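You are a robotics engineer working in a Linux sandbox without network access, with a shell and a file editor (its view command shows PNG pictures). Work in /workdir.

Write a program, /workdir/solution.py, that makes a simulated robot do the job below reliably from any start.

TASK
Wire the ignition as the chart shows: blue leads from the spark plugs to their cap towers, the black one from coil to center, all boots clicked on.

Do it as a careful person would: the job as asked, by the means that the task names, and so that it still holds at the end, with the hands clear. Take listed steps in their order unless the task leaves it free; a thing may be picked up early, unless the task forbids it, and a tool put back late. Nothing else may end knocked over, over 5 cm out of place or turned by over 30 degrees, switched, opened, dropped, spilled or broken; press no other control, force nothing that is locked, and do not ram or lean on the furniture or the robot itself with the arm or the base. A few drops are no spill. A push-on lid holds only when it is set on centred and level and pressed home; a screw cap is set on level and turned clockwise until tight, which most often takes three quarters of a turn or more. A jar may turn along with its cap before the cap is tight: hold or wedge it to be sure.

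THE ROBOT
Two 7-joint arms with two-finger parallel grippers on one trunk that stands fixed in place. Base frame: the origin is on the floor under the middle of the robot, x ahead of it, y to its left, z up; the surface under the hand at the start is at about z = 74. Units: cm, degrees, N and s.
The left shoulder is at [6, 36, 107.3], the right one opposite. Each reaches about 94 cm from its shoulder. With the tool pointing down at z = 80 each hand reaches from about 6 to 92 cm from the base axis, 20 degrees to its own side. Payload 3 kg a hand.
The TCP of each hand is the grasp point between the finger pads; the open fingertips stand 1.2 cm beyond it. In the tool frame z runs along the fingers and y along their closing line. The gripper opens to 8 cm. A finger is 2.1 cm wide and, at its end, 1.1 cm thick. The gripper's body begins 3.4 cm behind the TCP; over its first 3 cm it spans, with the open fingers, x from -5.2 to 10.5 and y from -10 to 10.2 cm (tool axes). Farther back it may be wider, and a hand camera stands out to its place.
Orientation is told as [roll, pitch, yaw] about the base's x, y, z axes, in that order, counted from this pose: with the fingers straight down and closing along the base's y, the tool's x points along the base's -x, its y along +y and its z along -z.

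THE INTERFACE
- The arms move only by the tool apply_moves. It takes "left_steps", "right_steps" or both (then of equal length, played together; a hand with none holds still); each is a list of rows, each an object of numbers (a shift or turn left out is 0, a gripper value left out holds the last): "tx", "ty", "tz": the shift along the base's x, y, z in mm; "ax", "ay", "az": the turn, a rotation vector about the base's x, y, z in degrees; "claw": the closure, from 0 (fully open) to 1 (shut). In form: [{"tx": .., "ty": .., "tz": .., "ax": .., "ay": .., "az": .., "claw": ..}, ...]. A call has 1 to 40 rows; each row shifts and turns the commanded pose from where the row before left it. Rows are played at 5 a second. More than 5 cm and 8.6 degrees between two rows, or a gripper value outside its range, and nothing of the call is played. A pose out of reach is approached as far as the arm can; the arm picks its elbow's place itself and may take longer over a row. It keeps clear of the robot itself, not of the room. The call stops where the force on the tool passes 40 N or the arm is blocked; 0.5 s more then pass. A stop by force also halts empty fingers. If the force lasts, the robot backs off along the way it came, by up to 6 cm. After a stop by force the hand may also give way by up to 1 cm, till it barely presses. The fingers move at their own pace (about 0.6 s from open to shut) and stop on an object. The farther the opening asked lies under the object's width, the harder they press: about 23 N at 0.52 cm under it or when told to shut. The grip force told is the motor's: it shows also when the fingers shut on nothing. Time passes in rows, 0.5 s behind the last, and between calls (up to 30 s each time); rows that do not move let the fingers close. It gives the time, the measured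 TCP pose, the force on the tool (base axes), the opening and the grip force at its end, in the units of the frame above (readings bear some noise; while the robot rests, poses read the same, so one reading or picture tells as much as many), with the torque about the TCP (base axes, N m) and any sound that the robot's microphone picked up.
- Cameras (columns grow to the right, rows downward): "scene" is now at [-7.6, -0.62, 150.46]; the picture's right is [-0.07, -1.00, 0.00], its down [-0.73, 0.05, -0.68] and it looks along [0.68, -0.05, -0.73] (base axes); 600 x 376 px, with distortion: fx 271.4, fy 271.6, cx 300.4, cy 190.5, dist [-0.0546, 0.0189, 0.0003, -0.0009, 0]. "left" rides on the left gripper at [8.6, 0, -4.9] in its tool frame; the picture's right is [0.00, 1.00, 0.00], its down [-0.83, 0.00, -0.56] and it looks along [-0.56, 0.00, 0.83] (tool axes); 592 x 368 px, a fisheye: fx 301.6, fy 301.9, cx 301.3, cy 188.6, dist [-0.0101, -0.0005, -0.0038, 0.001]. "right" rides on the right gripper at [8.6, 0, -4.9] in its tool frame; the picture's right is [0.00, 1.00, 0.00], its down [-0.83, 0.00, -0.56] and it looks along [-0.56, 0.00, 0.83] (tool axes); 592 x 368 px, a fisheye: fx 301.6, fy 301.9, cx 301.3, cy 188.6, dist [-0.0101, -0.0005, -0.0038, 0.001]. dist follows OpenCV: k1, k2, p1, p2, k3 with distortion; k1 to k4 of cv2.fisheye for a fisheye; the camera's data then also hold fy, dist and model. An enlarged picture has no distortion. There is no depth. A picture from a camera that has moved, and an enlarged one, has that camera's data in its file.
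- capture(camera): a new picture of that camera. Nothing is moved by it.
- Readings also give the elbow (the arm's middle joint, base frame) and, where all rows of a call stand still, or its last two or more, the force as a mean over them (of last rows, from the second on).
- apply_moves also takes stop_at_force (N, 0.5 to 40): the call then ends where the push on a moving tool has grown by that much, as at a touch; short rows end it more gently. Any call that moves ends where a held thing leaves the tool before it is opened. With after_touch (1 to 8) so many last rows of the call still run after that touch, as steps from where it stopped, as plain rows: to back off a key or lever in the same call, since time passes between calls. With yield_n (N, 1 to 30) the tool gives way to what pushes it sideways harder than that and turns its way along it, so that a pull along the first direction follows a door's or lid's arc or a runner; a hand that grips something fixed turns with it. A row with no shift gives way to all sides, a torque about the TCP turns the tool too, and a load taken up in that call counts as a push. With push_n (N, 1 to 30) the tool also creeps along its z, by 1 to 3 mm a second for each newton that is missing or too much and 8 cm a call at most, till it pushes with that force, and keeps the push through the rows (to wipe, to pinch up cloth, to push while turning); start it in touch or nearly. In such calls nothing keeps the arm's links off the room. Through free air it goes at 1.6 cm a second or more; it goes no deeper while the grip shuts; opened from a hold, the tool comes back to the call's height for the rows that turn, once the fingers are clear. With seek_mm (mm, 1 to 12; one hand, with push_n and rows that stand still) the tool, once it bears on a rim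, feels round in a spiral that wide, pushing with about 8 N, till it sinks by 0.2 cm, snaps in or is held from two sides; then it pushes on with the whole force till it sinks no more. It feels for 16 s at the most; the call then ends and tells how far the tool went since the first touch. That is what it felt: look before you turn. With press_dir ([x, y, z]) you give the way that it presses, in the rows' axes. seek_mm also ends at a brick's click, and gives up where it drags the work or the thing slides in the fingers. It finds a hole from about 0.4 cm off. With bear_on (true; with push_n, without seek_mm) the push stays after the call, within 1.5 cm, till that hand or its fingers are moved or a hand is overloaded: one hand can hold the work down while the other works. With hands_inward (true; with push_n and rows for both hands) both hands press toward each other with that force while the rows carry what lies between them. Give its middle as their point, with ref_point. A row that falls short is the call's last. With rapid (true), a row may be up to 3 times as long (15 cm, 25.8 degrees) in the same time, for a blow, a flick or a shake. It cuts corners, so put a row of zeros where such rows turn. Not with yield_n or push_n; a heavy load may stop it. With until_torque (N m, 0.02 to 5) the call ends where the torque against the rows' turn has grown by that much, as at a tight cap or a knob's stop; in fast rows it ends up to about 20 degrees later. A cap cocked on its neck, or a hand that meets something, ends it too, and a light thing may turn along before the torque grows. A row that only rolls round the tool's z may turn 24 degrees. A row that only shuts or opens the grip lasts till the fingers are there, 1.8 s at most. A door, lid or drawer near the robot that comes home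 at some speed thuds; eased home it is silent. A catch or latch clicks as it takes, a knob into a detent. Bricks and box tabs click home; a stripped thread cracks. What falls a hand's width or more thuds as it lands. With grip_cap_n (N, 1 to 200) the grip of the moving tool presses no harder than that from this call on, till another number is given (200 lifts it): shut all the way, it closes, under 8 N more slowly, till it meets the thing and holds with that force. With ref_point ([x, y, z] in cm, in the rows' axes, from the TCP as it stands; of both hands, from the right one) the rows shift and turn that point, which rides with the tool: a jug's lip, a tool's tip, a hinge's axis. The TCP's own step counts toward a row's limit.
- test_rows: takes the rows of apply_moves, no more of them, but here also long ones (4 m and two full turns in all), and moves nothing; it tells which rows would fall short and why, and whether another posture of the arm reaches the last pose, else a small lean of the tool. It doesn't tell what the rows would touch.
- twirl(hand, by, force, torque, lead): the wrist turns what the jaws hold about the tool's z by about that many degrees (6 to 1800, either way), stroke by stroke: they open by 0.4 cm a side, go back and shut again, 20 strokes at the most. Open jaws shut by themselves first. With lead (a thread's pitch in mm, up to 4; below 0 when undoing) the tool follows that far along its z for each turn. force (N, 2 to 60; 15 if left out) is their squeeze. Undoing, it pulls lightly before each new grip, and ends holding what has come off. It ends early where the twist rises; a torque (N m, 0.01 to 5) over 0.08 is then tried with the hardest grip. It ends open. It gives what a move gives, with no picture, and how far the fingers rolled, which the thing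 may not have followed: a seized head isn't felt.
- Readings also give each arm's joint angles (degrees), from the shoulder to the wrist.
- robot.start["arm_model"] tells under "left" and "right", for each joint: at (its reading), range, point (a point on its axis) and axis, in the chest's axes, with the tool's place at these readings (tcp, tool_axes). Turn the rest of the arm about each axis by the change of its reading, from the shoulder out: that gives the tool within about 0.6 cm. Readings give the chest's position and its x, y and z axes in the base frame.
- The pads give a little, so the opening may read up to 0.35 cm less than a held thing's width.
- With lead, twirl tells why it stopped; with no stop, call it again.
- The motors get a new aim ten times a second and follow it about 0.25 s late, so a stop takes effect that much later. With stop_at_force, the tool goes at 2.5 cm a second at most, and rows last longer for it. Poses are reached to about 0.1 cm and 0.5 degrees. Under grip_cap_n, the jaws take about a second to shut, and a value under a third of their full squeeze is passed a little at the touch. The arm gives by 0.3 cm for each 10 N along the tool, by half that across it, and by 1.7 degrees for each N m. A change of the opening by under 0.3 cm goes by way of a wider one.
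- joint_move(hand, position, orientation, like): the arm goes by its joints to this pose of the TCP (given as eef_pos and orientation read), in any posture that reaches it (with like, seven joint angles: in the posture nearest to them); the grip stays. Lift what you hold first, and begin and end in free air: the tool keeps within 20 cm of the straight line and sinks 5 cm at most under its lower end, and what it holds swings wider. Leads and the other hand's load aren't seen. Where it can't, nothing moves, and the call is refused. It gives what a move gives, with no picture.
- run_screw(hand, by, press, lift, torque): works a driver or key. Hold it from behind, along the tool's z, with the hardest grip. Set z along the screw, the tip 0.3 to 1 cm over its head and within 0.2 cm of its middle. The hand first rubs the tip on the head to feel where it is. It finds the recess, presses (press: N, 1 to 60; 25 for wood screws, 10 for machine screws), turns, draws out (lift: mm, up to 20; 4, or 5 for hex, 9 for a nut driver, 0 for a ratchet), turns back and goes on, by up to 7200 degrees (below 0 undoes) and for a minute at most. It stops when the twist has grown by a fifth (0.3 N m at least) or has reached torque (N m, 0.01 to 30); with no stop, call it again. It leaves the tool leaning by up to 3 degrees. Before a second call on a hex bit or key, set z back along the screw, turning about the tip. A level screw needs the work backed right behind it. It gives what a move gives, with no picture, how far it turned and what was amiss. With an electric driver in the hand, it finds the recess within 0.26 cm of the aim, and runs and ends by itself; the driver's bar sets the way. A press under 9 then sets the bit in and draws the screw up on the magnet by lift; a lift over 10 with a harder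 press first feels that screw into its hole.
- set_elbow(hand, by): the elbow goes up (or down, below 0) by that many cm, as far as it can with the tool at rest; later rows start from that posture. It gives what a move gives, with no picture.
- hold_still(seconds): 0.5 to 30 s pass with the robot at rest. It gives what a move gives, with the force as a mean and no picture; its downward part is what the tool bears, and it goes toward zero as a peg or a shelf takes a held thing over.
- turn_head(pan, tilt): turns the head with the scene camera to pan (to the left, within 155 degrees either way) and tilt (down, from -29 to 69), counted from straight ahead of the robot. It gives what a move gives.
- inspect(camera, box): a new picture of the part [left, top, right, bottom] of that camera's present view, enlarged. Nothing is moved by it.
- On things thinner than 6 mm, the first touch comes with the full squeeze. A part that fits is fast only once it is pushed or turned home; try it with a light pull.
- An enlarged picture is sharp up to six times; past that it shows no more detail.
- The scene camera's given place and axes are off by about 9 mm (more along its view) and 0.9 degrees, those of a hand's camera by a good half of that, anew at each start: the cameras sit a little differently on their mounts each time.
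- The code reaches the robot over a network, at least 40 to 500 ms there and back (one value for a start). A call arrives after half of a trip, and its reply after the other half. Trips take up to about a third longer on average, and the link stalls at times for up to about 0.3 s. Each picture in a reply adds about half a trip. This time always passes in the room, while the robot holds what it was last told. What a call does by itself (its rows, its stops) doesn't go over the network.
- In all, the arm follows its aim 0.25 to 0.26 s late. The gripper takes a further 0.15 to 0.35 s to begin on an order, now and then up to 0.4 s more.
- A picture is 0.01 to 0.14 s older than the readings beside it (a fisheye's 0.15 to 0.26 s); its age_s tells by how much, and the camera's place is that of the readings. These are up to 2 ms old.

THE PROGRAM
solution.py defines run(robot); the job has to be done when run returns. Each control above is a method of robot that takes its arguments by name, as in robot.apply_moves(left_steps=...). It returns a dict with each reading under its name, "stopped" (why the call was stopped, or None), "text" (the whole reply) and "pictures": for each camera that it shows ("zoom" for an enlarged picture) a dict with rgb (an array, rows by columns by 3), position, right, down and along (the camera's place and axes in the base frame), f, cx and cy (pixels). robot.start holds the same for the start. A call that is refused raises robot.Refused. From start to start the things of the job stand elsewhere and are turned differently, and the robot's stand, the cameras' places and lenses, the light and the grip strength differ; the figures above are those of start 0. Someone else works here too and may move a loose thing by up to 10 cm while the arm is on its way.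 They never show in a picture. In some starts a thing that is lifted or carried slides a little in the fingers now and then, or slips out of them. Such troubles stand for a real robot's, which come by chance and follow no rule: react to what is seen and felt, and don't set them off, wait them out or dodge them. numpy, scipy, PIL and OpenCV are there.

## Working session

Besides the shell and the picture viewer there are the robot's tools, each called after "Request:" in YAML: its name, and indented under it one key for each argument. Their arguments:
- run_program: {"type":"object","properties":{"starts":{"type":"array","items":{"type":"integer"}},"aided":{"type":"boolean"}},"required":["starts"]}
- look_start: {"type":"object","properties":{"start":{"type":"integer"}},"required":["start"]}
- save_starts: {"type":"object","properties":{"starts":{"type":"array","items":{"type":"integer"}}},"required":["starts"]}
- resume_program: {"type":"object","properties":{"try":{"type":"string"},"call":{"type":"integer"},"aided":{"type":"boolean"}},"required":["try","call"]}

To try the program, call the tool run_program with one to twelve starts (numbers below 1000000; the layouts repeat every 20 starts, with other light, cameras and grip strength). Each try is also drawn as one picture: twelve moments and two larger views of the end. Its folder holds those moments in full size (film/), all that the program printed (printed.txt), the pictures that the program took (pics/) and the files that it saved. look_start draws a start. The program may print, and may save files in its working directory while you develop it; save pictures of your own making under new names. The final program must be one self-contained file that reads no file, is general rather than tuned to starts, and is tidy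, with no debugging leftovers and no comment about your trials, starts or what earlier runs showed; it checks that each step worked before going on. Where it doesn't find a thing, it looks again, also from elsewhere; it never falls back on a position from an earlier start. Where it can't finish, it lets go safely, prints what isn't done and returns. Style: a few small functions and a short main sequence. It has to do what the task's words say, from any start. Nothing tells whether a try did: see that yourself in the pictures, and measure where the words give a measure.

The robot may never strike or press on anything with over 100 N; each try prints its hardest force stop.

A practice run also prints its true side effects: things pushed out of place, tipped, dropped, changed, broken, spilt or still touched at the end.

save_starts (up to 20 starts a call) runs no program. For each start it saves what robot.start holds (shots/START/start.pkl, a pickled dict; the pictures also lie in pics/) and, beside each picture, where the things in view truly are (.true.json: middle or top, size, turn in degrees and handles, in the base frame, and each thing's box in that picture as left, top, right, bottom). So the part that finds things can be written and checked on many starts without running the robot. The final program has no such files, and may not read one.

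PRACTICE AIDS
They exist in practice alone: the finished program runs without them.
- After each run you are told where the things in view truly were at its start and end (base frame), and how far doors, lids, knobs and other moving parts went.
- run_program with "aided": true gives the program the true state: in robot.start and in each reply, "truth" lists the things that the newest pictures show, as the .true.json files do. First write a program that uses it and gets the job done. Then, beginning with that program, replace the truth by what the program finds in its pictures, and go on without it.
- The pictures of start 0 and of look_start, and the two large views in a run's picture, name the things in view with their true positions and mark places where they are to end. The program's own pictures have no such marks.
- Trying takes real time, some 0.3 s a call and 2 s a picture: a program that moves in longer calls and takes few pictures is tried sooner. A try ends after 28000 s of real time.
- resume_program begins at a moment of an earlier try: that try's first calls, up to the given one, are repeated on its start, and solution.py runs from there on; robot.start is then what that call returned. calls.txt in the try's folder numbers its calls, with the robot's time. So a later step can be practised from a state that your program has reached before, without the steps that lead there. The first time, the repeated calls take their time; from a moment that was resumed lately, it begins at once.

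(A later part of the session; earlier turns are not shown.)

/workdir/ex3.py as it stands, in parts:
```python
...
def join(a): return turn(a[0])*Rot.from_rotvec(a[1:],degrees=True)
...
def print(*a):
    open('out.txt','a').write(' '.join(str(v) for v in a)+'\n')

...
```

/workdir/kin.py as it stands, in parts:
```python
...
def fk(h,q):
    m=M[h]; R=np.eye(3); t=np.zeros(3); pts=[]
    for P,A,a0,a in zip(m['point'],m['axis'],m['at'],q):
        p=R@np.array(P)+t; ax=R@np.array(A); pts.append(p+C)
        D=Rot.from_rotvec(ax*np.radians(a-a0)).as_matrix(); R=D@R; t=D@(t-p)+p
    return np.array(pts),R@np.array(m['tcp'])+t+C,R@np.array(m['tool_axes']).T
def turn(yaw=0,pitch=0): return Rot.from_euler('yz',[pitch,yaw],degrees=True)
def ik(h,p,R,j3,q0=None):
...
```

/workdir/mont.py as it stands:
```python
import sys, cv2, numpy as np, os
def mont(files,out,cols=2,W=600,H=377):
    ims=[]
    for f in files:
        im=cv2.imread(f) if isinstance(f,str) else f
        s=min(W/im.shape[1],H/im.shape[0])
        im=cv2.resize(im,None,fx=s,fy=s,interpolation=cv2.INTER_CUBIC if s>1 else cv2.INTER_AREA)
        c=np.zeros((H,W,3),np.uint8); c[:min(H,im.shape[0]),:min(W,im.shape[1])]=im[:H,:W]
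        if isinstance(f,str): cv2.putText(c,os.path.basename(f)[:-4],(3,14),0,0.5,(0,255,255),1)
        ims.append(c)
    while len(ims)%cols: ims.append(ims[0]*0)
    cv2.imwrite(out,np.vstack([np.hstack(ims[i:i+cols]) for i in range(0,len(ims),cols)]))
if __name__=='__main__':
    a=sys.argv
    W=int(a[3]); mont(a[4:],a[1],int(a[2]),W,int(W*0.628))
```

Request:
run_program:
  starts: [0,3,4]
  aided: true

```text
start 0: the program ran to its end; ended at 305 s after 238 calls; force stops 2, the hardest at 66 N; side effects: none; picture: runs/014_start0/film.png
truly, at the start (base frame, cm): blue spark lead middle [64.0, 16.5, 75.6]; blue lead boot middle [80.4, 16.5, 76.3], turned -180.0 degrees; blue lead boot middle [47.6, 16.5, 76.3], turned 0.0 degrees; blue spark lead middle [64.0, 21.3, 75.6]; blue lead boot middle [80.4, 21.3, 76.3], turned -180.0 degrees; blue lead boot middle [47.6, 21.3, 76.3], turned 0.0 degrees; blue spark lead middle [64.0, 26.1, 75.6]; blue lead boot middle [80.4, 26.1, 76.3], turned -180.0 degrees; blue lead boot middle [47.6, 26.1, 76.3], turned 0.0 degrees; blue spark lead middle [64.0, 30.9, 75.6]; blue lead boot middle [80.4, 30.9, 76.3], turned -180.0 degrees; blue lead boot middle [47.6, 30.9, 76.3], turned 0.0 degrees; blue spark lead middle [64.0, -33.8, 75.6]; blue lead boot middle [80.4, -33.8, 76.3], turned -180.0 degrees; blue lead boot middle [47.6, -33.8, 76.3], turned 0.0 degrees; blue spark lead middle [64.0, -38.6, 75.6]
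truly, at the end (base frame, cm): blue spark lead middle [65.5, 5.2, 79.1]; blue lead boot middle [60.5, 6.3, 75.7], turned 34.0 degrees; blue lead boot middle [56.0, -2.4, 81.9], turned 29.0 degrees; blue spark lead middle [51.0, 18.5, 75.3]; blue lead boot middle [62.4, 6.6, 76.5], turned 133.0 degrees; blue lead boot middle [39.8, 29.5, 71.7], turned -44.0 degrees; blue spark lead middle [61.5, -4.4, 86.7]; blue lead boot middle [58.5, 3.0, 77.0], turned -105.0 degrees; blue lead boot middle [72.0, -3.3, 86.6], turned -147.0 degrees; blue spark lead middle [72.1, 18.6, 74.8]; blue lead boot middle [68.0, 11.2, 75.9], turned -3.0 degrees; blue lead boot middle [60.8, 24.6, 74.9], turned 3.0 degrees; blue spark lead middle [66.8, -14.6, 78.8]; blue lead boot middle [61.5, -16.6, 76.0], turned 34.0 degrees; blue lead boot middle [56.2, -16.4, 81.9], turned 8.0 degrees; blue spark lead middle [64.0, -38.6, 75.6]
done

start 3: the program ran to its end; ended at 388 s after 236 calls; force stops 2, the hardest at 52 N; side effects: none; picture: runs/014_start3/film.png
truly, at the start (base frame, cm): blue spark lead middle [64.0, 16.5, 75.6]; blue lead boot middle [80.4, 16.5, 76.3], turned 180.0 degrees; blue lead boot middle [47.6, 16.5, 76.3], turned 0.0 degrees; blue spark lead middle [64.0, 21.3, 75.6]; blue lead boot middle [80.4, 21.3, 76.3], turned 180.0 degrees; blue lead boot middle [47.6, 21.3, 76.3], turned 0.0 degrees; blue spark lead middle [64.0, 26.1, 75.6]; blue lead boot middle [80.4, 26.1, 76.3], turned 180.0 degrees; blue lead boot middle [47.6, 26.1, 76.3], turned 0.0 degrees; blue spark lead middle [64.0, 30.9, 75.6]; blue lead boot middle [80.4, 30.9, 76.3], turned 180.0 degrees; blue lead boot middle [47.6, 30.9, 76.3], turned 0.0 degrees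; blue spark lead middle [64.0, -33.8, 75.6]; blue lead boot middle [80.4, -33.8, 76.3], turned 180.0 degrees; blue lead boot middle [47.6, -33.8, 76.3], turned 0.0 degrees; blue spark lead middle [64.0, -38.6, 75.6]
truly, at the end (base frame, cm): blue spark lead middle [65.9, 4.4, 79.5]; blue lead boot middle [60.7, 5.5, 75.7], turned 29.0 degrees; blue lead boot middle [56.1, -2.4, 81.9], turned 26.0 degrees; blue spark lead middle [51.9, 18.6, 75.1]; blue lead boot middle [63.1, 6.6, 76.5], turned 130.0 degrees; blue lead boot middle [39.9, 28.6, 71.9], turned -34.0 degrees; blue spark lead middle [61.5, -11.9, 84.5]; blue lead boot middle [58.0, 0.8, 82.1], turned -97.0 degrees; blue lead boot middle [69.3, -10.7, 87.1], turned -105.0 degrees; blue spark lead middle [72.1, 15.4, 74.9]; blue lead boot middle [68.7, 10.5, 75.7], turned -13.0 degrees; blue lead boot middle [61.0, 16.4, 75.0], turned 31.0 degrees; blue spark lead middle [67.1, -14.7, 79.2]; blue lead boot middle [61.7, -16.3, 76.5], turned 17.0 degrees; blue lead boot middle [56.1, -16.4, 81.9], turned 8.0 degrees; blue spark lead middle [64.0, -38.6, 75.6]
done

start 4: the program ran to its end; ended at 391 s after 238 calls; force stops 2, the hardest at 61 N; side effects: none; picture: runs/014_start4/film.png
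truly, at the start (base frame, cm): blue spark lead middle [64.0, 16.5, 75.6]; blue lead boot middle [80.4, 16.5, 76.3], turned 180.0 degrees; blue lead boot middle [47.6, 16.5, 76.3], turned 0.0 degrees; blue spark lead middle [64.0, 21.3, 75.6]; blue lead boot middle [80.4, 21.3, 76.3], turned 180.0 degrees; blue lead boot middle [47.6, 21.3, 76.3], turned 0.0 degrees; blue spark lead middle [64.0, 26.1, 75.6]; blue lead boot middle [80.4, 26.1, 76.3], turned 180.0 degrees; blue lead boot middle [47.6, 26.1, 76.3], turned 0.0 degrees; blue spark lead middle [64.0, 30.9, 75.6]; blue lead boot middle [80.4, 30.9, 76.3], turned 180.0 degrees; blue lead boot middle [47.6, 30.9, 76.3], turned 0.0 degrees; blue spark lead middle [64.0, -33.8, 75.6]; blue lead boot middle [80.4, -33.8, 76.3], turned 180.0 degrees; blue lead boot middle [47.6, -33.8, 76.3], turned 0.0 degrees; blue spark lead middle [64.0, -38.6, 75.6]
truly, at the end (base frame, cm): blue spark lead middle [65.3, 5.1, 79.0]; blue lead boot middle [60.0, 5.4, 75.7], turned 38.0 degrees; blue lead boot middle [56.1, -2.4, 81.9], turned 28.0 degrees; blue spark lead middle [51.5, 18.5, 75.2]; blue lead boot middle [62.9, 6.5, 76.5], turned 133.0 degrees; blue lead boot middle [40.3, 29.7, 72.2], turned -44.0 degrees; blue spark lead middle [61.0, -6.0, 84.0]; blue lead boot middle [60.2, 2.9, 78.2], turned -124.0 degrees; blue lead boot middle [68.6, -2.6, 86.3], turned -109.0 degrees; blue spark lead middle [71.5, 18.7, 74.7]; blue lead boot middle [67.6, 11.2, 75.9], turned 2.0 degrees; blue lead boot middle [60.1, 23.0, 74.9], turned 13.0 degrees; blue spark lead middle [67.1, -14.5, 78.9]; blue lead boot middle [62.2, -16.6, 76.1], turned 33.0 degrees; blue lead boot middle [56.2, -16.4, 81.9], turned 9.0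 degrees; blue spark lead middle [64.0, -38.6, 75.6]
done
```

```bash
cd /workdir && cut -c1-260 runs/014_start0/out.txt | head -120
```

```text
LEAD p3 t3
grip 10.5 [('left', [47.03, 16.46, 76.72], [0.5, -0.6, -0.6], 1.7, [23, 23, -1, 145, -28, 4, 49])] []
    held left [ 0.64  0.07 -0.43] 2.0 0 1.7
go 21.1 [('right', [52.66, -11.71, 105.03], [-0.7, -0.9, 0.9], 5.61, [110, -31, -85, 157, -2, -32, -34])] ['right hand out of reach, approached as far as the arm can: row 3 (row 3: joint 6 at its end (1 is at the shoulder); short by 3.3 cm and 7.0 degrees)']
  truth [57.6, 19.6, 103.7] -87.0 93 off [-0.4 -0.4 -0.3] t 22.1
  truth [57.8, 19.6, 103.7] -95.0 94 off [-0.2 -0.4 -0.3] t 23.3
  truth [57.8, 19.6, 103.7] -95.0 94 off [-0.2 -0.4 -0.3] t 24.4
    held left [ 0.64 -0.01 -0.44] -108.0 1 1.7
go 25.6 [('right', [52.69, -11.51, 105.02], [-0.2, -0.3, -0.9], 5.61, [110, -32, -86, 157, -2, -32, -34])] ['right hand out of reach, approached as far as the arm can: row 1 (row 1: joint 6 at its end (1 is at the shoulder); short by 3.7 cm and 6.0 degrees)']
  truth [57.8, 19.6, 103.7] -95.0 94 off [0. 0. 0.] t 26.6
go 27.6 [('right', [52.61, -11.21, 105.01], [0.4, 0.4, 1.0], 5.61, [111, -32, -86, 157, -2, -32, -34])] ['right hand out of reach, approached as far as the arm can: row 1 (row 1: joint 6 at its end (1 is at the shoulder); short by 1.2 cm and 2.0 degrees)']
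grip 28.9 [('right', [52.6, -11.21, 105.01], [0.0, 0.7, 0.7], 0.02, [110, -32, -86, 157, -2, -32, -34])] []
    hover left [ 0.59 -0.04 -0.46] 30.0 0 1.7
push 41.2 [('left', [55.48, -2.71, 82.33], [0.8, 0.3, 1.3], 1.7, [34, 33, 4, 111, -16, 33, 80])] ['heard: snap']
go 48.6 [('right', [71.18, -2.11, 101.75], [-0.6, 0.3, -0.1], 0.02, [163, -73, -90, 67, -68, 92, -65])] ['right hand out of reach, approached as far as the arm can: row 7 (row 7: joint 1 at its end (1 is at the shoulder); short by 2.1 cm and 6.0 degrees)']
push 52.9 [('right', [73.78, -2.71, 88.53], [-0.2, 0.1, 0.0], 0.02, [163, -86, -93, 68, -79, 83, -53])] []
NO SNAP t3
push 70.2 [('right', [73.88, -3.91, 88.37], [-0.8, -0.1, 8.0], 0.02, [161, -85, -94, 70, -78, 82, -51])] ['right hand out of reach, approached as far as the arm can: row 5 (row 5: joint 1 at its end (1 is at the shoulder); short by 0.0 cm and 0.0 degrees)', 't
go 73.3 [('right', [73.85, -4.02, 101.36], [-0.6, 0.0, -0.4], 2.68, [163, -75, -89, 64, -71, 92, -52])] ['right hand out of reach, approached as far as the arm can: row 5 (row 5: joint 1 at its end (1 is at the shoulder); short by 0.5 cm and 0.0 degrees)']
LEAD p6 t6
grip 82.4 [('right', [46.88, -33.85, 76.74], [-0.2, 0.2, -0.4], 1.75, [92, -74, -109, 147, -104, 62, 61])] []
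    held right [ 0.7  -0.02 -0.42] 0.0 0 1.75
go 93.9 [('left', [52.4, 3.59, 105.52], [-0.6, 0.5, 0.2], 5.63, [131, -16, -96, 150, 2, -32, -19])] ['left hand out of reach, approached as far as the arm can: row 2 (row 2: joint 6 at its end (1 is at the shoulder); short by 0.9 cm and 2.0 degrees)']
  truth [57.9, -29.5, 103.8] 103.0 93 off [-0.1  0.5 -0.2] t 95.0
  truth [57.9, -29.5, 103.8] 103.0 93 off [-0.1  0.5 -0.2] t 96.1
  truth [57.9, -29.5, 103.8] 103.0 93 off [-0.1  0.5 -0.2] t 97.2
    held right [ 0.75 -0.05 -0.45] 110.0 1 1.75
go 98.4 [('left', [52.47, 3.38, 105.52], [-0.8, 0.2, 0.6], 5.63, [133, -15, -97, 150, 1, -32, -18])] ['left hand out of reach, approached as far as the arm can: row 1 (row 1: joint 6 at its end (1 is at the shoulder); short by 3.6 cm and 6.0 degrees)']
  truth [57.9, -29.6, 103.8] 106.0 93 off [ 0.  -0.1  0. ] t 99.5
go 100.4 [('left', [52.49, 3.22, 105.62], [0.0, 1.0, -0.2], 5.63, [133, -16, -97, 150, 2, -32, -19])] ['left hand out of reach, approached as far as the arm can: row 1 (row 1: joint 6 at its end (1 is at the shoulder); short by 1.3 cm and 2.0 degrees)']
grip 102.4 [('left', [52.48, 3.21, 105.61], [-0.5, 0.0, -0.4], 0.0, [133, -16, -97, 150, 2, -32, -19])] []
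go 109.0 [('left', [70.4, 1.37, 100.7], [0.3, -0.4, -0.8], 0.0, [163, -73, -91, 69, -67, 91, -68]), ('right', [56.4, -18.58, 98.97], [-0.2, -0.5, -0.5], 1.75, [116, -71, -81, 126, -74, 80, 39])] ['left hand out of reach, approached as far as the arm can: row 8
    hover right [ 0.69 -0.01 -0.46] 8.0 1 1.75
push 113.5 [('right', [55.46, -16.51, 82.39], [-0.7, -0.6, 1.3], 1.75, [124, -75, -101, 128, -92, 68, 64])] ['heard: snap']
go 118.3 [('left', [70.41, 1.39, 100.7], [0.3, -0.2, -0.8], 0.0, [163, -73, -91, 69, -67, 91, -68])] ['left hand out of reach, approached as far as the arm can: row 1 (row 1: joint 1 at its end (1 is at the shoulder); short by 3.0 cm and 5.0 degrees)']
go 119.1 [('left', [70.41, 1.39, 100.7], [0.8, 0.1, -0.6], 0.0, [163, -73, -91, 69, -67, 91, -68])] ['left hand out of reach, approached as far as the arm can: row 1 (row 1: joint 1 at its end (1 is at the shoulder); short by 2.5 cm and 7.0 degrees)']
go 119.8 [('left', [70.41, 1.39, 100.7], [-0.7, -0.3, 0.7], 0.0, [163, -73, -91, 69, -67, 91, -68])] ['left hand out of reach, approached as far as the arm can: row 1 (row 1: joint 1 at its end (1 is at the shoulder); short by 2.4 cm and 7.0 degrees)']
push 122.1 [('left', [70.33, 1.41, 97.58], [0.5, 0.3, 0.0], 0.0, [162, -75, -93, 71, -68, 88, -67])] []
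NO SNAP t6
push 134.8 [('left', [70.39, 1.37, 89.57], [0.4, 1.0, -0.2], 0.0, [162, -80, -98, 74, -72, 82, -67])] []
go 137.5 [('left', [70.41, 1.46, 100.93], [0.3, 0.7, -0.1], 2.72, [163, -72, -92, 69, -66, 91, -68])] ['left hand out of reach, approached as far as the arm can: row 5 (row 5: joint 1 at its end (1 is at the shoulder); short by 2.5 cm and 0.0 degrees)']
LEAD p5 t5
grip 147.0 [('left', [47.02, 21.32, 76.66], [0.0, 0.1, -0.5], 1.74, [119, -61, -113, 142, -96, 52, 79])] []
    held left [ 0.59 -0.03 -0.31] -1.0 1 1.74
go 158.2 [('right', [53.68, 1.2, 103.78], [0.8, -0.2, -0.1], 5.65, [127, -99, -94, 126, -163, 16, 64])] ['right hand out of reach, approached as far as the arm can: row 6 (row 6: joint 2, 5 at its end (1 is at the shoulder); short by 1.8 cm and 4.0 degrees)']
  truth [58.0, 19.5, 104.2] -120.0 93 off [ 0.  -0.5  0.2] t 159.2
  truth [58.0, 19.5, 104.2] -120.0 93 off [ 0.  -0.5  0.2] t 160.3
  truth [58.0, 19.5, 104.2] -120.0 93 off [ 0.  -0.5  0.2] t 161.5
    held left [ 0.62  0.04 -0.3 ] -110.0 1 1.74
go 162.6 [('right', [54.04, 2.32, 103.95], [0.9, 0.7, -0.6], 5.65, [130, -99, -93, 123, -162, 14, 63])] ['right hand out of reach, approached as far as the arm can: row 1 (row 1: joint 2, 5 at its end (1 is at the shoulder); short by 2.4 cm and 4.0 degrees)']
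  truth [58.0, 19.6, 104.1] -116.0 94 off [ 0.   0.1 -0.1] t 163.6
go 164.8 [('right', [54.52, 3.67, 104.08], [-0.1, 0.9, -0.1], 5.65, [132, -98, -93, 120, -164, 13, 65])] ['right hand out of reach, approached as far as the arm can: row 2 (row 2: joint 2, 5 at its end (1 is at the shoulder); short by 1.4 cm and 2.0 degrees)']
grip 166.3 [('right', [54.52, 3.67, 104.08], [0.0, -0.1, 0.6], 0.02, [133, -98, -93, 120, -164, 13, 65])] []
go 168.5 [('left', [60.72, 27.04, 116.65], [0.2, -0.6, 0.1], 1.74, [119, -71, -65, 100, -60, 105, -50]), ('right', [58.43, 5.52, 103.11], [-0.2, -0.5, 0.3], 0.02, [164, -49, -122, 85, -161, -28, 104])] ['right hand out of reach, approached as far as the arm ca
go 169.6 [('left', [60.58, 24.62, 115.5], [-0.5, -1.0, -0.7], 1.74, [119, -70, -67, 103, -59, 101, -40]), ('right', [58.6, 4.85, 103.01], [-0.2, -1.3, -0.5], 0.02, [163, -49, -123, 85, -161, -29, 103])] ['right hand out of reach, approached as far as the arm c
go 171.5 [('left', [58.64, 10.97, 103.88], [1.1, -2.2, -0.3], 1.74, [127, -68, -80, 115, -65, 78, 17])] ['stopped in row 8 (right hand): the force on the tool passed its limit at 66 N (the readings are from after the stop) (hand on the other arm); the commande
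FAILED p5 stopped in row 8 (right hand): the force on the tool passed its limit at 66 N (the readings are from after the stop) (hand on the other arm); the commanded pose is now the measured one
open 175.3 [('left', [58.75, 11.27, 103.9], [0.4, 0.8, 0.1], 2.75, [127, -68, -80, 114, -65, 78, 17]), ('right', [59.36, 3.2, 102.39], [0.3, -0.1, 0.9], 2.71, [160, -51, -121, 85, -161, -30, 100])] ['heard: thud']
go 176.4 [('left', [58.73, 11.19, 109.97], [-0.8, 0.4, 0.3], 2.75, [128, -65, -75, 110, -60, 83, 15]), ('right', [59.31, 3.15, 106.14], [0.2, 0.9, 0.0], 2.71, [161, -48, -120, 83, -164, -33, 105])] ['right hand out of reach, approached as far as the arm can: r
LEAD p2 t2
grip 184.3 [('left', [47.21, 26.05, 76.59], [0.1, -0.3, 0.2], 1.74, [108, -68, -110, 144, -101, 58, 72])] []
    held left [ 0.4   0.05 -0.23] 1.0 1 1.74
go 195.7 [('right', [53.76, 1.22, 103.84], [-0.2, -0.4, 0.3], 5.59, [127, -99, -94, 126, -163, 16, 64])] ['right hand out of reach, approached as far as the arm can: row 6 (row 6: joint 2, 5 at its end (1 is at the shoulder); short by 1.7 cm and 4.0 degrees)']
  truth [58.6, 20.1, 103.9] -113.0 95 off [ 0.6  0.1 -0.1] t 196.7
  truth [58.6, 20.1, 103.9] -113.0 95 off [ 0.6  0.1 -0.1] t 197.8
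  truth [58.6, 20.1, 103.9] -113.0 95 off [ 0.6  0.1 -0.1] t 199.0
    held left [ 0.45  0.05 -0.32] -108.0 1 1.74
go 200.1 [('right', [54.12, 2.03, 103.94], [0.3, 0.5, -0.1], 5.59, [129, -99, -93, 124, -163, 15, 64])] ['right hand out of reach, approached as far as the arm can: row 1 (row 1: joint 2, 5 at its end (1 is at the shoulder); short by 2.9 cm and 4.0 degrees)']
  truth [58.6, 20.1, 103.9] -113.0 95 off [0. 0. 0.] t 201.1
go 202.3 [('right', [54.49, 3.39, 104.14], [-1.1, 0.1, 0.2], 5.59, [132, -99, -93, 121, -162, 13, 63])] ['right hand out of reach, approached as far as the arm can: row 2 (row 2: joint 2, 5 at its end (1 is at the shoulder); short by 1.5 cm and 2.0 degrees)']
grip 203.8 [('right', [54.49, 3.38, 104.15], [0.7, -0.5, 0.2], 0.0, [132, -99, -93, 121, -162, 13, 63])] []
go 205.9 [('left', [60.77, 27.01, 116.41], [-0.2, -0.4, 0.2], 1.74, [119, -73, -64, 101, -61, 105, -49]), ('right', [58.37, 5.65, 103.14], [-0.2, -0.3, 0.1], 0.0, [163, -49, -122, 85, -163, -28, 105])] ['right hand out of reach, approached as far as the arm ca
go 207.2 [('left', [62.73, 26.23, 114.36], [0.1, -0.1, -0.4], 1.74, [123, -74, -67, 98, -64, 105, -54]), ('right', [58.08, 5.12, 102.7], [-0.4, -0.4, -0.9], 0.0, [163, -42, -124, 92, -160, -21, 111])] ['right hand out of reach, approached as far as the arm can
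go 207.9 [('right', [57.97, 4.98, 102.35], [-0.1, 0.5, -0.2], 0.0, [164, -41, -126, 93, -160, -20, 112])] ['right hand out of reach, approached as far as the arm can: row 1 (row 1: joint 1, 5 at its end (1 is at the shoulder); short by 1.0 cm and 6.0 degrees)'
go 208.7 [('right', [57.83, 4.81, 102.06], [0.6, -0.3, -0.9], 0.0, [163, -40, -126, 95, -159, -19, 113])] ['right hand out of reach, approached as far as the arm can: row 1 (row 1: joint 1, 5, 7 at its end (1 is at the shoulder); short by 1.1 cm and 6.0 degree
push 210.9 [('right', [57.8, 4.87, 98.99], [-0.8, -0.1, -0.6], 0.0, [163, -43, -125, 96, -159, -16, 110])] []
NO SNAP p2
push 223.6 [('right', [57.83, 4.89, 90.96], [-0.1, 0.2, -0.4], 0.0, [162, -54, -125, 98, -161, -9, 102])] []
go 232.4 [('left', [65.52, -2.61, 104.88], [-0.1, 0.5, -0.9], 1.74, [163, -70, -88, 75, -65, 91, -55])] ['left hand out of reach, approached as far as the arm can: row 9 (row 9: joint 1 at its end (1 is at the shoulder); short by 3.8 cm and 2.0 degrees)']
go 233.2 [('left', [65.64, -2.64, 104.74], [-0.3, 0.5, 0.4], 1.74, [163, -68, -91, 75, -62, 90, -56])] ['left hand out of reach, approached as far as the arm can: row 1 (row 1: joint 1 at its end (1 is at the shoulder); short by 3.2 cm and 2.0 degrees)']
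go 234.0 [('left', [65.62, -2.64, 104.54], [0.9, -0.3, 0.7], 1.74, [163, -68, -91, 75, -62, 90, -56])] ['left hand out of reach, approached as far as the arm can: row 1 (row 1: joint 1 at its end (1 is at the shoulder); short by 3.3 cm and 2.0 degrees)']
    hover left [ 0.42 -0.04 -0.24] -115.0 1 1.74
push 236.2 [('left', [65.77, -2.66, 101.28], [0.7, 0.0, -1.0], 1.74, [163, -70, -93, 77, -64, 87, -56])] []
NO SNAP t2
    hover left [ 0.47  0.05 -0.28] -115.0 1 1.74
push 248.9 [('left', [65.75, -2.67, 93.29], [0.4, 0.1, -1.6], 1.74, [162, -74, -98, 82, -67, 80, -55])] []
go 251.6 [('left', [65.84, -2.42, 104.89], [-0.5, 0.2, -0.1], 2.74, [163, -67, -92, 75, -61, 89, -57])] ['left hand out of reach, approached as far as the arm can: row 5 (row 5: joint 1 at its end (1 is at the shoulder); short by 2.5 cm and 0.0 degrees)']
LEAD p1 t1
grip 261.1 [('left', [47.07, 30.79, 76.74], [-0.3, -0.5, -0.3], 1.74, [105, -57, -114, 145, -97, 46, 68])] []
    held left [ 0.54  0.01 -0.41] 1.0 1 1.74
go 272.3 [('right', [53.83, 0.9, 103.64], [0.7, -0.3, -0.8], 5.61, [127, -98, -94, 126, -164, 15, 65])] ['right hand out of reach, approached as far as the arm can: row 6 (row 6: joint 2, 5 at its end (1 is at the shoulder); short by 1.8 cm and 4.0 degrees)']
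  truth [58.7, 19.7, 103.5] -118.0 94 off [ 0.7 -0.3 -0.5] t 273.3
  truth [58.7, 19.7, 103.5] -118.0 94 off [ 0.7 -0.3 -0.5] t 274.5
  truth [58.7, 19.7, 103.5] -118.0 94 off [ 0.7 -0.3 -0.5] t 275.6
    held left [ 0.48  0.05 -0.48] -108.0 1 1.74
go 276.7 [('right', [54.12, 1.87, 103.72], [-0.2, 0.7, -0.1], 5.61, [129, -98, -94, 124, -163, 14, 65])] ['right hand out of reach, approached as far as the arm can: row 1 (row 1: joint 2, 5 at its end (1 is at the shoulder); short by 2.9 cm and 4.0 degrees)']
  truth [58.7, 19.7, 103.5] -118.0 94 off [0. 0. 0.] t 277.8
go 278.9 [('right', [54.49, 2.98, 103.98], [-0.2, 0.1, 0.3], 5.61, [131, -98, -93, 122, -163, 13, 64])] ['right hand out of reach, approached as far as the arm can: row 2 (row 2: joint 2, 5 at its end (1 is at the shoulder); short by 1.4 cm and 2.0 degrees)']
grip 280.9 [('right', [54.48, 2.98, 103.99], [-0.2, -1.1, -0.4], 0.01, [131, -98, -93, 121, -163, 13, 64])] []
go 283.1 [('left', [60.82, 27.15, 116.71], [-1.2, -0.4, -0.7], 1.74, [116, -65, -68, 101, -54, 99, -53]), ('right', [58.33, 5.56, 103.18], [-0.8, -0.4, 0.8], 0.01, [163, -49, -122, 86, -161, -28, 104])] ['right hand out of reach, approached as far as the arm c
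go 284.0 [('left', [60.47, 26.0, 115.6], [0.1, -0.4, 0.0], 1.74, [115, -64, -69, 104, -54, 97, -43]), ('right', [58.42, 5.36, 103.11], [-0.2, -0.4, 0.1], 0.01, [164, -49, -123, 85, -161, -29, 104])] ['right hand out of reach, approached as far as the arm can: 
go 286.8 [('left', [57.13, 13.28, 95.67], [-2.1, 6.5, 3.7], 1.74, [121, -57, -92, 127, -68, 56, 52])] ['stopped in row 12 (right hand): the force on the tool passed its limit at 49 N (the readings are from after the stop) (hand on the other arm); the commanded
FAILED p1 stopped in row 12 (right hand): the force on the tool passed its limit at 49 N (the readings are from after the stop) (hand on the other arm); the commanded pose is now the measured one
open 290.8 [('left', [56.93, 13.09, 95.57], [-10.5, 7.3, -0.9], 2.73, [121, -56, -92, 127, -68, 56, 52]), ('right', [59.96, 3.24, 102.2], [9.7, -6.5, 0.5], 2.43, [162, -51, -123, 84, -162, -30, 101])] ['heard: thud']
go 291.8 [('left', [57.01, 13.32, 101.11], [-9.7, 8.0, -9.8], 2.73, [119, -54, -85, 125, -63, 62, 49]), ('right', [59.88, 3.21, 106.4], [9.8, -7.4, 9.6], 2.43, [163, -46, -124, 82, -160, -33, 104])] ['right hand out of reach, approached as far as the arm can: 
LEAD p4 t4
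go 293.7 [('right', [53.29, -15.64, 99.88], [0.3, 0.7, 0.4], 2.69, [160, -8, -147, 122, -146, -23, 119])] ['right hand out of reach, approached as far as the arm can: row 6 (row 6: joint 1, 7 at its end (1 is at the shoulder); short by 1.6 cm and 5.0 degrees)'
FAILED p4 -211 is not a number from 0 to 368
go 298.9 [('left', [57.31, 13.21, 104.6], [-0.4, 0.5, -0.3], 2.73, [118, -55, -81, 122, -59, 66, 49]), ('right', [53.23, -15.73, 101.75], [-0.2, 0.6, -0.2], 2.69, [162, -6, -149, 121, -145, -25, 119])] ['right hand out of reach, approached as far as the arm ca
LEAD c coil
go 299.8 [('right', [52.96, -16.21, 101.48], [0.0, 0.3, 0.0], 2.69, [160, -6, -149, 122, -144, -25, 118])] ['right hand out of reach, approached as far as the arm can: row 1 (row 1: joint 1, 7 at its end (1 is at the shoulder); short by 1.8 cm and 6.0 degrees)
FAILED c -161 is not a number from 0 to 368
go 305.1 [('left', [57.23, 13.27, 107.65], [0.4, 0.4, -0.9], 2.73, [117, -53, -78, 120, -56, 68, 48]), ('right', [52.88, -16.32, 103.31], [-0.4, -0.7, 0.8], 2.69, [161, -4, -150, 121, -144, -27, 119])] ['right hand out of reach, approached as far as the arm ca
```

```bash
cd /workdir && ls runs/014_start0/pics/*.png | head -40 | tr '\n' ' '; python3 mont.py v/a.png 4 400 $(ls runs/014_start0/pics/*.png | sed -n 7,26p)
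```

```text
runs/014_start0/pics/000_left.png runs/014_start0/pics/000_right.png runs/014_start0/pics/000_scene.png runs/014_start0/pics/003_scene.png runs/014_start0/pics/004_zoom.png runs/014_start0/pics/005_zoom.png runs/014_start0/pics/008_zoom.png runs/014_start0/pics/015_zoom.png runs/014_start0/pics/022_right.png runs/014_start0/pics/024_right.png runs/014_start0/pics/026_right.png runs/014_start0/pics/027_zoom.png runs/014_start0/pics/028_zoom.png runs/014_start0/pics/029_zoom.png runs/014_start0/pics/032_right.png runs/014_start0/pics/033_zoom.png runs/014_start0/pics/037_zoom.png runs/014_start0/pics/040_zoom.png runs/014_start0/pics/041_zoom.png runs/014_start0/pics/046_zoom.png runs/014_start0/pics/054_zoom.png runs/014_start0/pics/057_zoom.png runs/014_start0/pics/062_zoom.png runs/014_start0/pics/066_zoom.png runs/014_start0/pics/073_zoom.png runs/014_start0/pics/080_left.png runs/014_start0/pics/082_left.png runs/014_start0/pics/084_left.png runs/014_start0/pics/085_zoom.png runs/014_start0/pics/086_zoom.png runs/014_start0/pics/087_zoom.png runs/014_start0/pics/091_left.png runs/014_start0/pics/092_zoom.png runs/014_start0/pics/095_zoom.png runs/014_start0/pics/098_zoom.png runs/014_start0/pics/099_zoom.png runs/014_start0/pics/103_zoom.png runs/014_start0/pics/112_zoom.png runs/014_start0/pics/114_zoom.png runs/014_start0/pics/119_zoom.png 
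```

View /workdir/v/a.png

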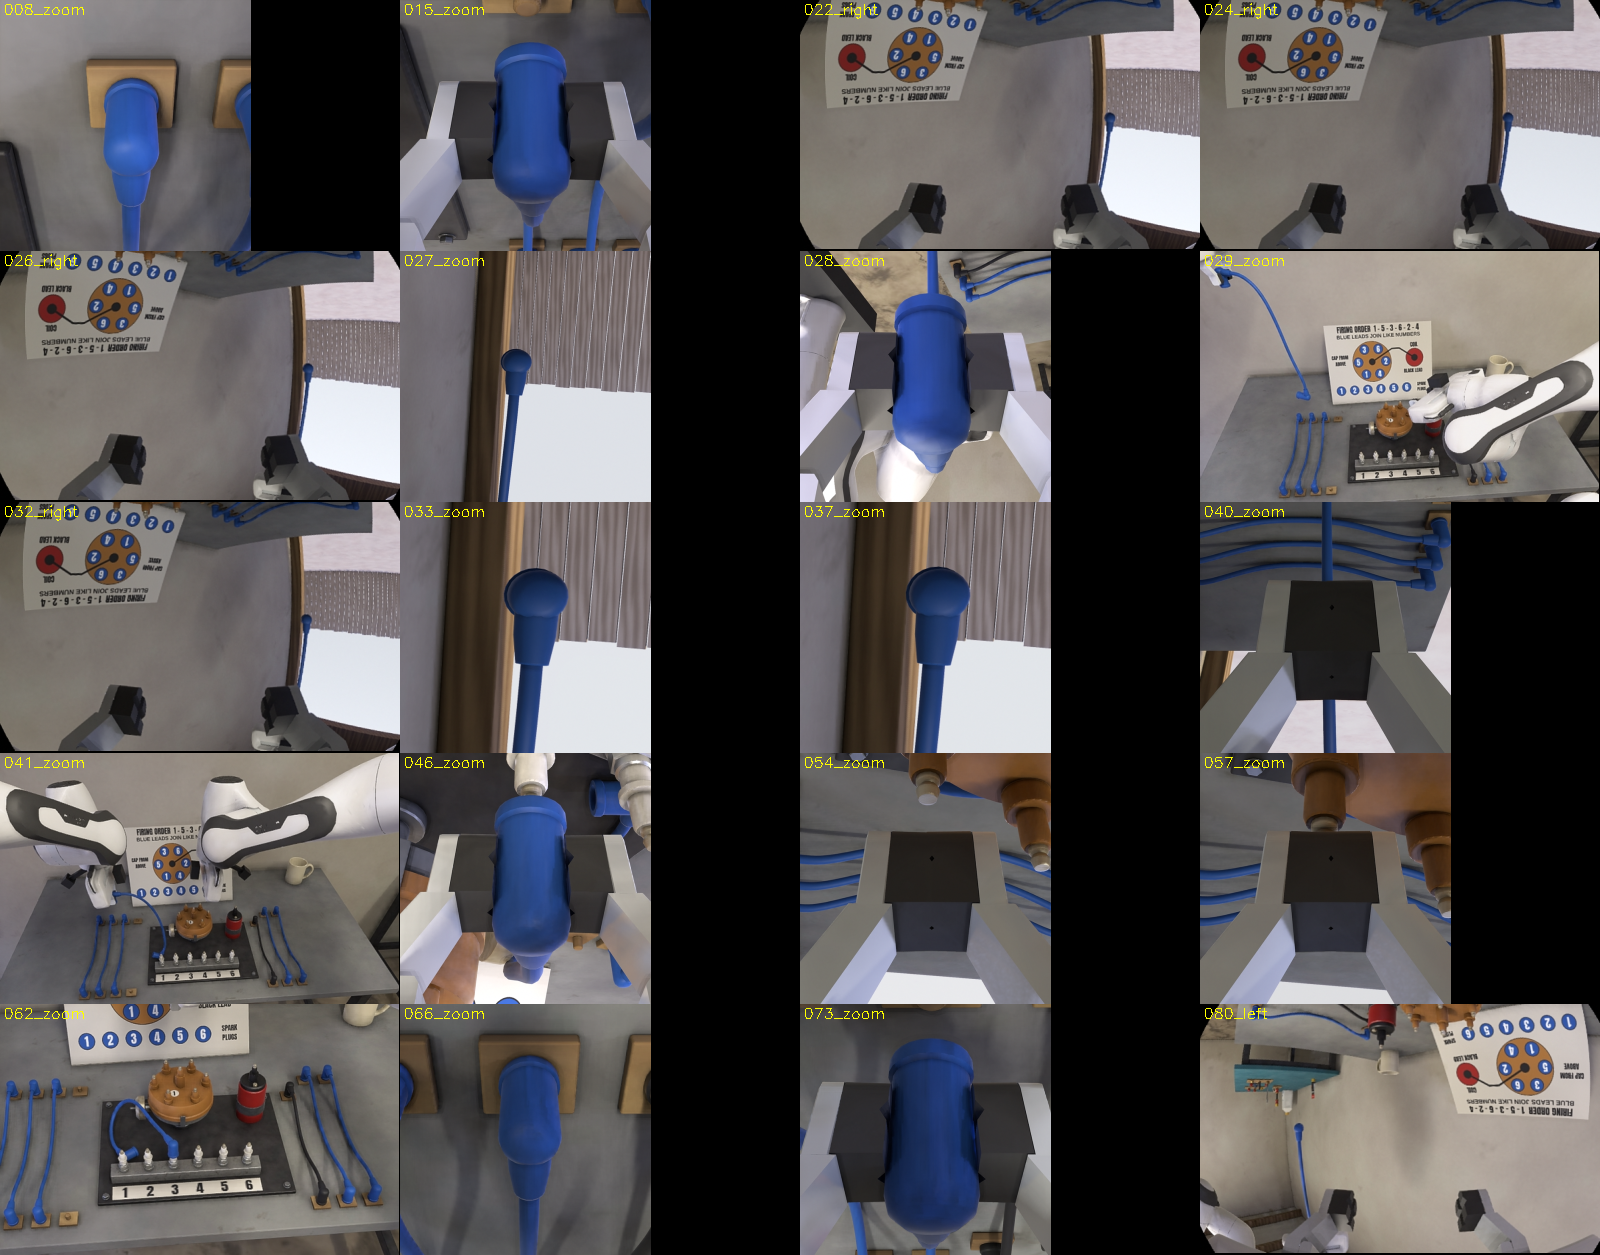

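```bash
cd /workdir && python3 - <<'E'
from kin import *
print(M['right']['range']); print(M['left']['range'])
print(fk('right',[0]*7)[0],fk('right',[0]*7)[1])
from scipy.optimize import least_squares
def sols(h,p,R):
    T=R.as_matrix()@np.diag([-1,1,-1.]); rng=np.array(M[h]['range']); out=[]
    for j3 in (-60,-30,0,30,60):
        q,e=ik(h,np.array(p,float),R,j3,q0=[40,20,0,110,60,40,0])
        out.append(f'{q.round().astype(int)} {e:.1f} el{fk(h,q)[0][3].round().astype(int)}')
    return out
for p,yaw,pitch in [([54.5,10,104],70,-101),([58,20,104],70,-101),([58,10,104],90,-101),([58,20,104],90,-101),([66,10,104],90,-101),([66,20,104],90,-101),([66,0,104],70,-101),([72,0,104],45,-101),([62,0,115],70,-101)]:
    print(p,yaw,pitch); print('   '+'\n   '.join(sols('right',p,turn(yaw,pitch))))
E
grep -n "" runs/014_start0/calls.txt | sed -n 15,24p | cut -c1-300
```

```text
[[-164.0, 164.0], [-99.0, 99.0], [-164.0, 164.0], [6.0, 174.0], [-164.0, 164.0], [-33.0, 179.0], [-209.0, 119.0]]
[[-164.0, 164.0], [-99.0, 99.0], [-164.0, 164.0], [6.0, 174.0], [-164.0, 164.0], [-33.0, 179.0], [-209.0, 119.0]]
[[  6.  -36.  107.3]
 [  6.  -36.  107.3]
 [  6.  -36.  138.9]
 [ 14.2 -36.  138.9]
 [  6.  -36.  177.3]
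 [  6.  -36.  177.3]
 [ -2.8 -36.  188. ]] [ -2.8 -36.  198. ]
[54.5, 10, 104] 70 -101
   [  93   33  -60  129  158   85 -141] 0.0 el[ 12 -15 131]
   [  64   20  -30  128  148   77 -153] 0.0 el[ 17 -22 134]
   [  35   18    0  127  144   72 -160] 0.0 el[ 20 -26 135]
   [   6   21   30  126  139   67 -166] 0.0 el[ 23 -30 134]
   [ -22   34   60  124  132   55 -177] 0.0 el[ 28 -37 131]
[58, 20, 104] 70 -101
   [  93   49  -60  110  164   75 -130] 1.4 el[ 12  -9 125]
   [  68   34  -30  108  156   69 -148] 0.0 el[ 19 -16 130]
   [  41   30    0  107  148   63 -158] 0.0 el[ 23 -21 130]
   [  15   34   30  105  141   56 -168] 0.0 el[ 28 -26 129]
   [  -8   51   60  102  132   42 -183] 0.0 el[ 34 -33 124]
[58, 10, 104] 90 -101
   [  80   47  -60  116  146  105 -128] 0.0 el[ 17 -12 126]
   [  54   31  -30  114  128   92 -140] 0.0 el[ 22 -20 131]
   [  27   28    0  113  118   82 -145] 0.0 el[ 26 -26 131]
   [   1   32   30  112  109   71 -149] 0.0 el[ 29 -32 130]
   [ -23   47   60  111   95   53 -152] 0.0 el[ 33 -39 126]
[58, 20, 104] 90 -101
   [  85   56  -60  103  158   96 -122] 0.0 el[ 16  -8 121]
   [  61   39  -30  101  137   84 -136] 0.0 el[ 22 -16 127]
   [  36   35    0  100  125   74 -144] 0.0 el[ 26 -21 128]
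   [  12   40   30   98  113   62 -149] 0.0 el[ 30 -27 127]
   [  -9   55   60   97   96   44 -154] 0.0 el[ 35 -33 122]
[66, 10, 104] 90 -101
   [  71   59  -60  100  153  106 -119] 0.0 el[ 22 -11 120]
   [  48   42  -30   97  129   92 -132] 0.0 el[ 27 -19 126]
   [  24   38    0   96  115   81 -138] 0.0 el[ 30 -25 127]
   [   1   42   30   95  101   68 -142] 0.0 el[ 32 -32 126]
   [ -19   58   60   95   81   50 -142] 0.0 el[ 36 -39 121]
[66, 20, 104] 90 -101
   [  73   66  -60   85  161   94 -115] 0.0 el[ 22  -9 116]
   [  54   50  -30   83  137   84 -128] 0.0 el[ 26 -15 122]
   [  33   46    0   82  120   72 -136] 0.0 el[ 30 -21 123]
   [  12   51   30   80  103   60 -140] 0.0 el[ 33 -26 122]
   [  -5   65   60   80   80   43 -140] 0.0 el[ 37 -31 117]
[66, 0, 104] 70 -101
   [  74   44  -60  120  152   96 -131] 0.0 el[ 20 -14 127]
   [  47   28  -30  117  137   84 -144] 0.0 el[ 24 -23 132]
   [  19   25    0  116  129   76 -150] 0.0 el[ 26 -29 132]
   [  -8   29   30  115  121   67 -156] 0.0 el[ 28 -35 132]
   [ -32   44   60  113  110   50 -163] 0.0 el[ 31 -43 127]
[72, 0, 104] 45 -101
   [  77   44  -60  113  164   69 -134] 2.4 el[ 19 -13 127]
   [  52   31  -30  112  163   66 -154] 0.0 el[ 23 -21 131]
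   [  24   27    0  111  157   62 -165] 0.0 el[ 26 -27 132]
   [  -3   31   30  110  151   57 -175] 0.0 el[ 29 -33 131]
   [ -28   48   60  107  144   45 -192] 0.0 el[ 33 -42 125]
[62, 0, 115] 70 -101
   [  79   16  -60  124  135   77 -137] 0.0 el[ 15 -25 137]
   [  51   10  -30  124  131   72 -141] 0.0 el[ 17 -29 137]
   [  22    8    0  123  128   69 -143] 0.0 el[ 18 -31 137]
   [  -7   10   30  123  126   65 -146] 0.0 el[ 19 -33 137]
   [ -34   17   60  122  122   59 -150] 0.0 el[ 21 -37 136]
15:15 16.3 s apply_moves
16:16 19.8 s apply_moves
17:17 21.1 s apply_moves
18:18 22.1 s hold_still
19:19 22.2 s capture
20:20 23.3 s hold_still
21:21 23.4 s capture
22:22 24.4 s hold_still
23:23 24.5 s capture
24:24 24.6 s inspect
```

```bash
cd /workdir && cat > k4.py <<'E'
from kin import *
import exhead2 as X
F=np.diag([-1,1,-1.])
def jac(h,q):
    m=M[h]; R=np.eye(3); t=np.zeros(3); P=[];A=[]
    for p0,a0,q0,a in zip(m['point'],m['axis'],m['at'],q):
        p=R@np.array(p0)+t; ax=R@np.array(a0); P.append(p+C); A.append(ax)
        D=Rot.from_rotvec(ax*np.radians(a-q0)).as_matrix(); R=D@R; t=D@(t-p)+p
    tcp=R@np.array(m['tcp'])+t+C; P=np.array(P);A=np.array(A)
    return tcp,R@np.array(m['tool_axes']).T,np.vstack([np.cross(A,tcp-P).T/100,A.T*.3])
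def step(h,q,p,R):
    rng=np.array(M[h]['range']); T=R.as_matrix()@F
    for i in range(12):
        t,r,J=jac(h,q); e=np.r_[(p-t)/100,.3*Rot.from_matrix(T@r.T).as_rotvec()]
        if np.abs(e).max()<2e-4: break
        q=np.clip(q+np.degrees(J.T@np.linalg.solve(J@J.T+1e-4*np.eye(6),e)),rng[:,0],rng[:,1])
    return q,np.linalg.norm(e)*100
def path(h,pts,q,show=True):
    q=np.array(q,float); Q=[q]
    for a,b in zip(pts,pts[1:]):
        worst=0; m6=999; m2=999
        for s in np.linspace(0,1,21)[1:]:
            v=np.array(a)*(1-s)+np.array(b)*s; q,e=step(h,q,v[:3],turn(v[3],v[4])); worst=max(worst,e); m6=min(m6,q[5]); m2=min(m2,q[1]); Q.append(q)
        if show: print(h,b,q.round().astype(int),'err %.2f min j6 %d min j2 %d'%(worst,m6,m2),'elbow',fk(h,q)[0][3].round())
    return Q
if __name__=='__main__':
    home=[2,-11,0,139,0,52,2]
    path('right',[[52,-34,102,0,0],[52,-20,106,35,-50],[54.5,10,106,70,-101]],home)
    path('left',[[52,34,102,0,0],[47,16.5,92,0,-7],[47,16.5,76.7,0,-7],[52,16.5,94,0,-7],[64,16.5,112,0,-7],[64,16.5,120,0,-7],[61.7,30,131,-110,-7],[60,18,102,-90,-7],[55.5,-2.7,98,28,-7],[55.5,-2.7,82.3,28,-7]],home)
E
python3 k4.py
```

```text
right [52, -20, 106, 35, -50] [ 69 -27 -46 160  27 -12 -47] err 0.04 min j6 -11 min j2 -26 elbow [  8. -47. 138.]
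right [54.5, 10, 106, 70, -101] [149 -99 -97 128 -33 -29 -73] err 6.23 min j6 -33 min j2 -99 elbow [ 37. -45. 101.]
left [47, 16.5, 92, 0, -7] [ 11  -3  15 150  -5  27  30] err 0.03 min j6 26 min j2 -11 elbow [ 12.  33. 139.]
left [47, 16.5, 76.7, 0, -7] [ 21  24   0 146 -31   5  52] err 0.02 min j6 4 min j2 -2 elbow [ 25.  29. 133.]
left [52, 16.5, 94, 0, -7] [  6   1  17 141  -6  32  28] err 0.02 min j6 5 min j2 0 elbow [ 14.  33. 139.]
left [64, 16.5, 112, 0, -7] [  4   6  15 106  -4  62  21] err 0.02 min j6 33 min j2 0 elbow [ 17.  33. 138.]
left [64, 16.5, 120, 0, -7] [ 4  5 16 95 -4 73 21] err 0.00 min j6 62 min j2 4 elbow [ 16.  33. 138.]
left [61.7, 30, 131, -110, -7] [  -6    5   10   76    6  100 -105] err 0.03 min j6 73 min j2 1 elbow [ 17.  36. 138.]
left [60, 18, 102, -90, -7] [  1   6  16 120   6  53 -77] err 0.00 min j6 52 min j2 0 elbow [ 17.  34. 138.]
left [55.5, -2.7, 98, 28, -7] [ 28  18  12 109 -13  51  76] err 0.00 min j6 43 min j2 5 elbow [ 21.  26. 135.]
left [55.5, -2.7, 82.3, 28, -7] [ 30  34   8 111 -20  34  82] err 0.01 min j6 34 min j2 18 elbow [ 26.  23. 129.]
```

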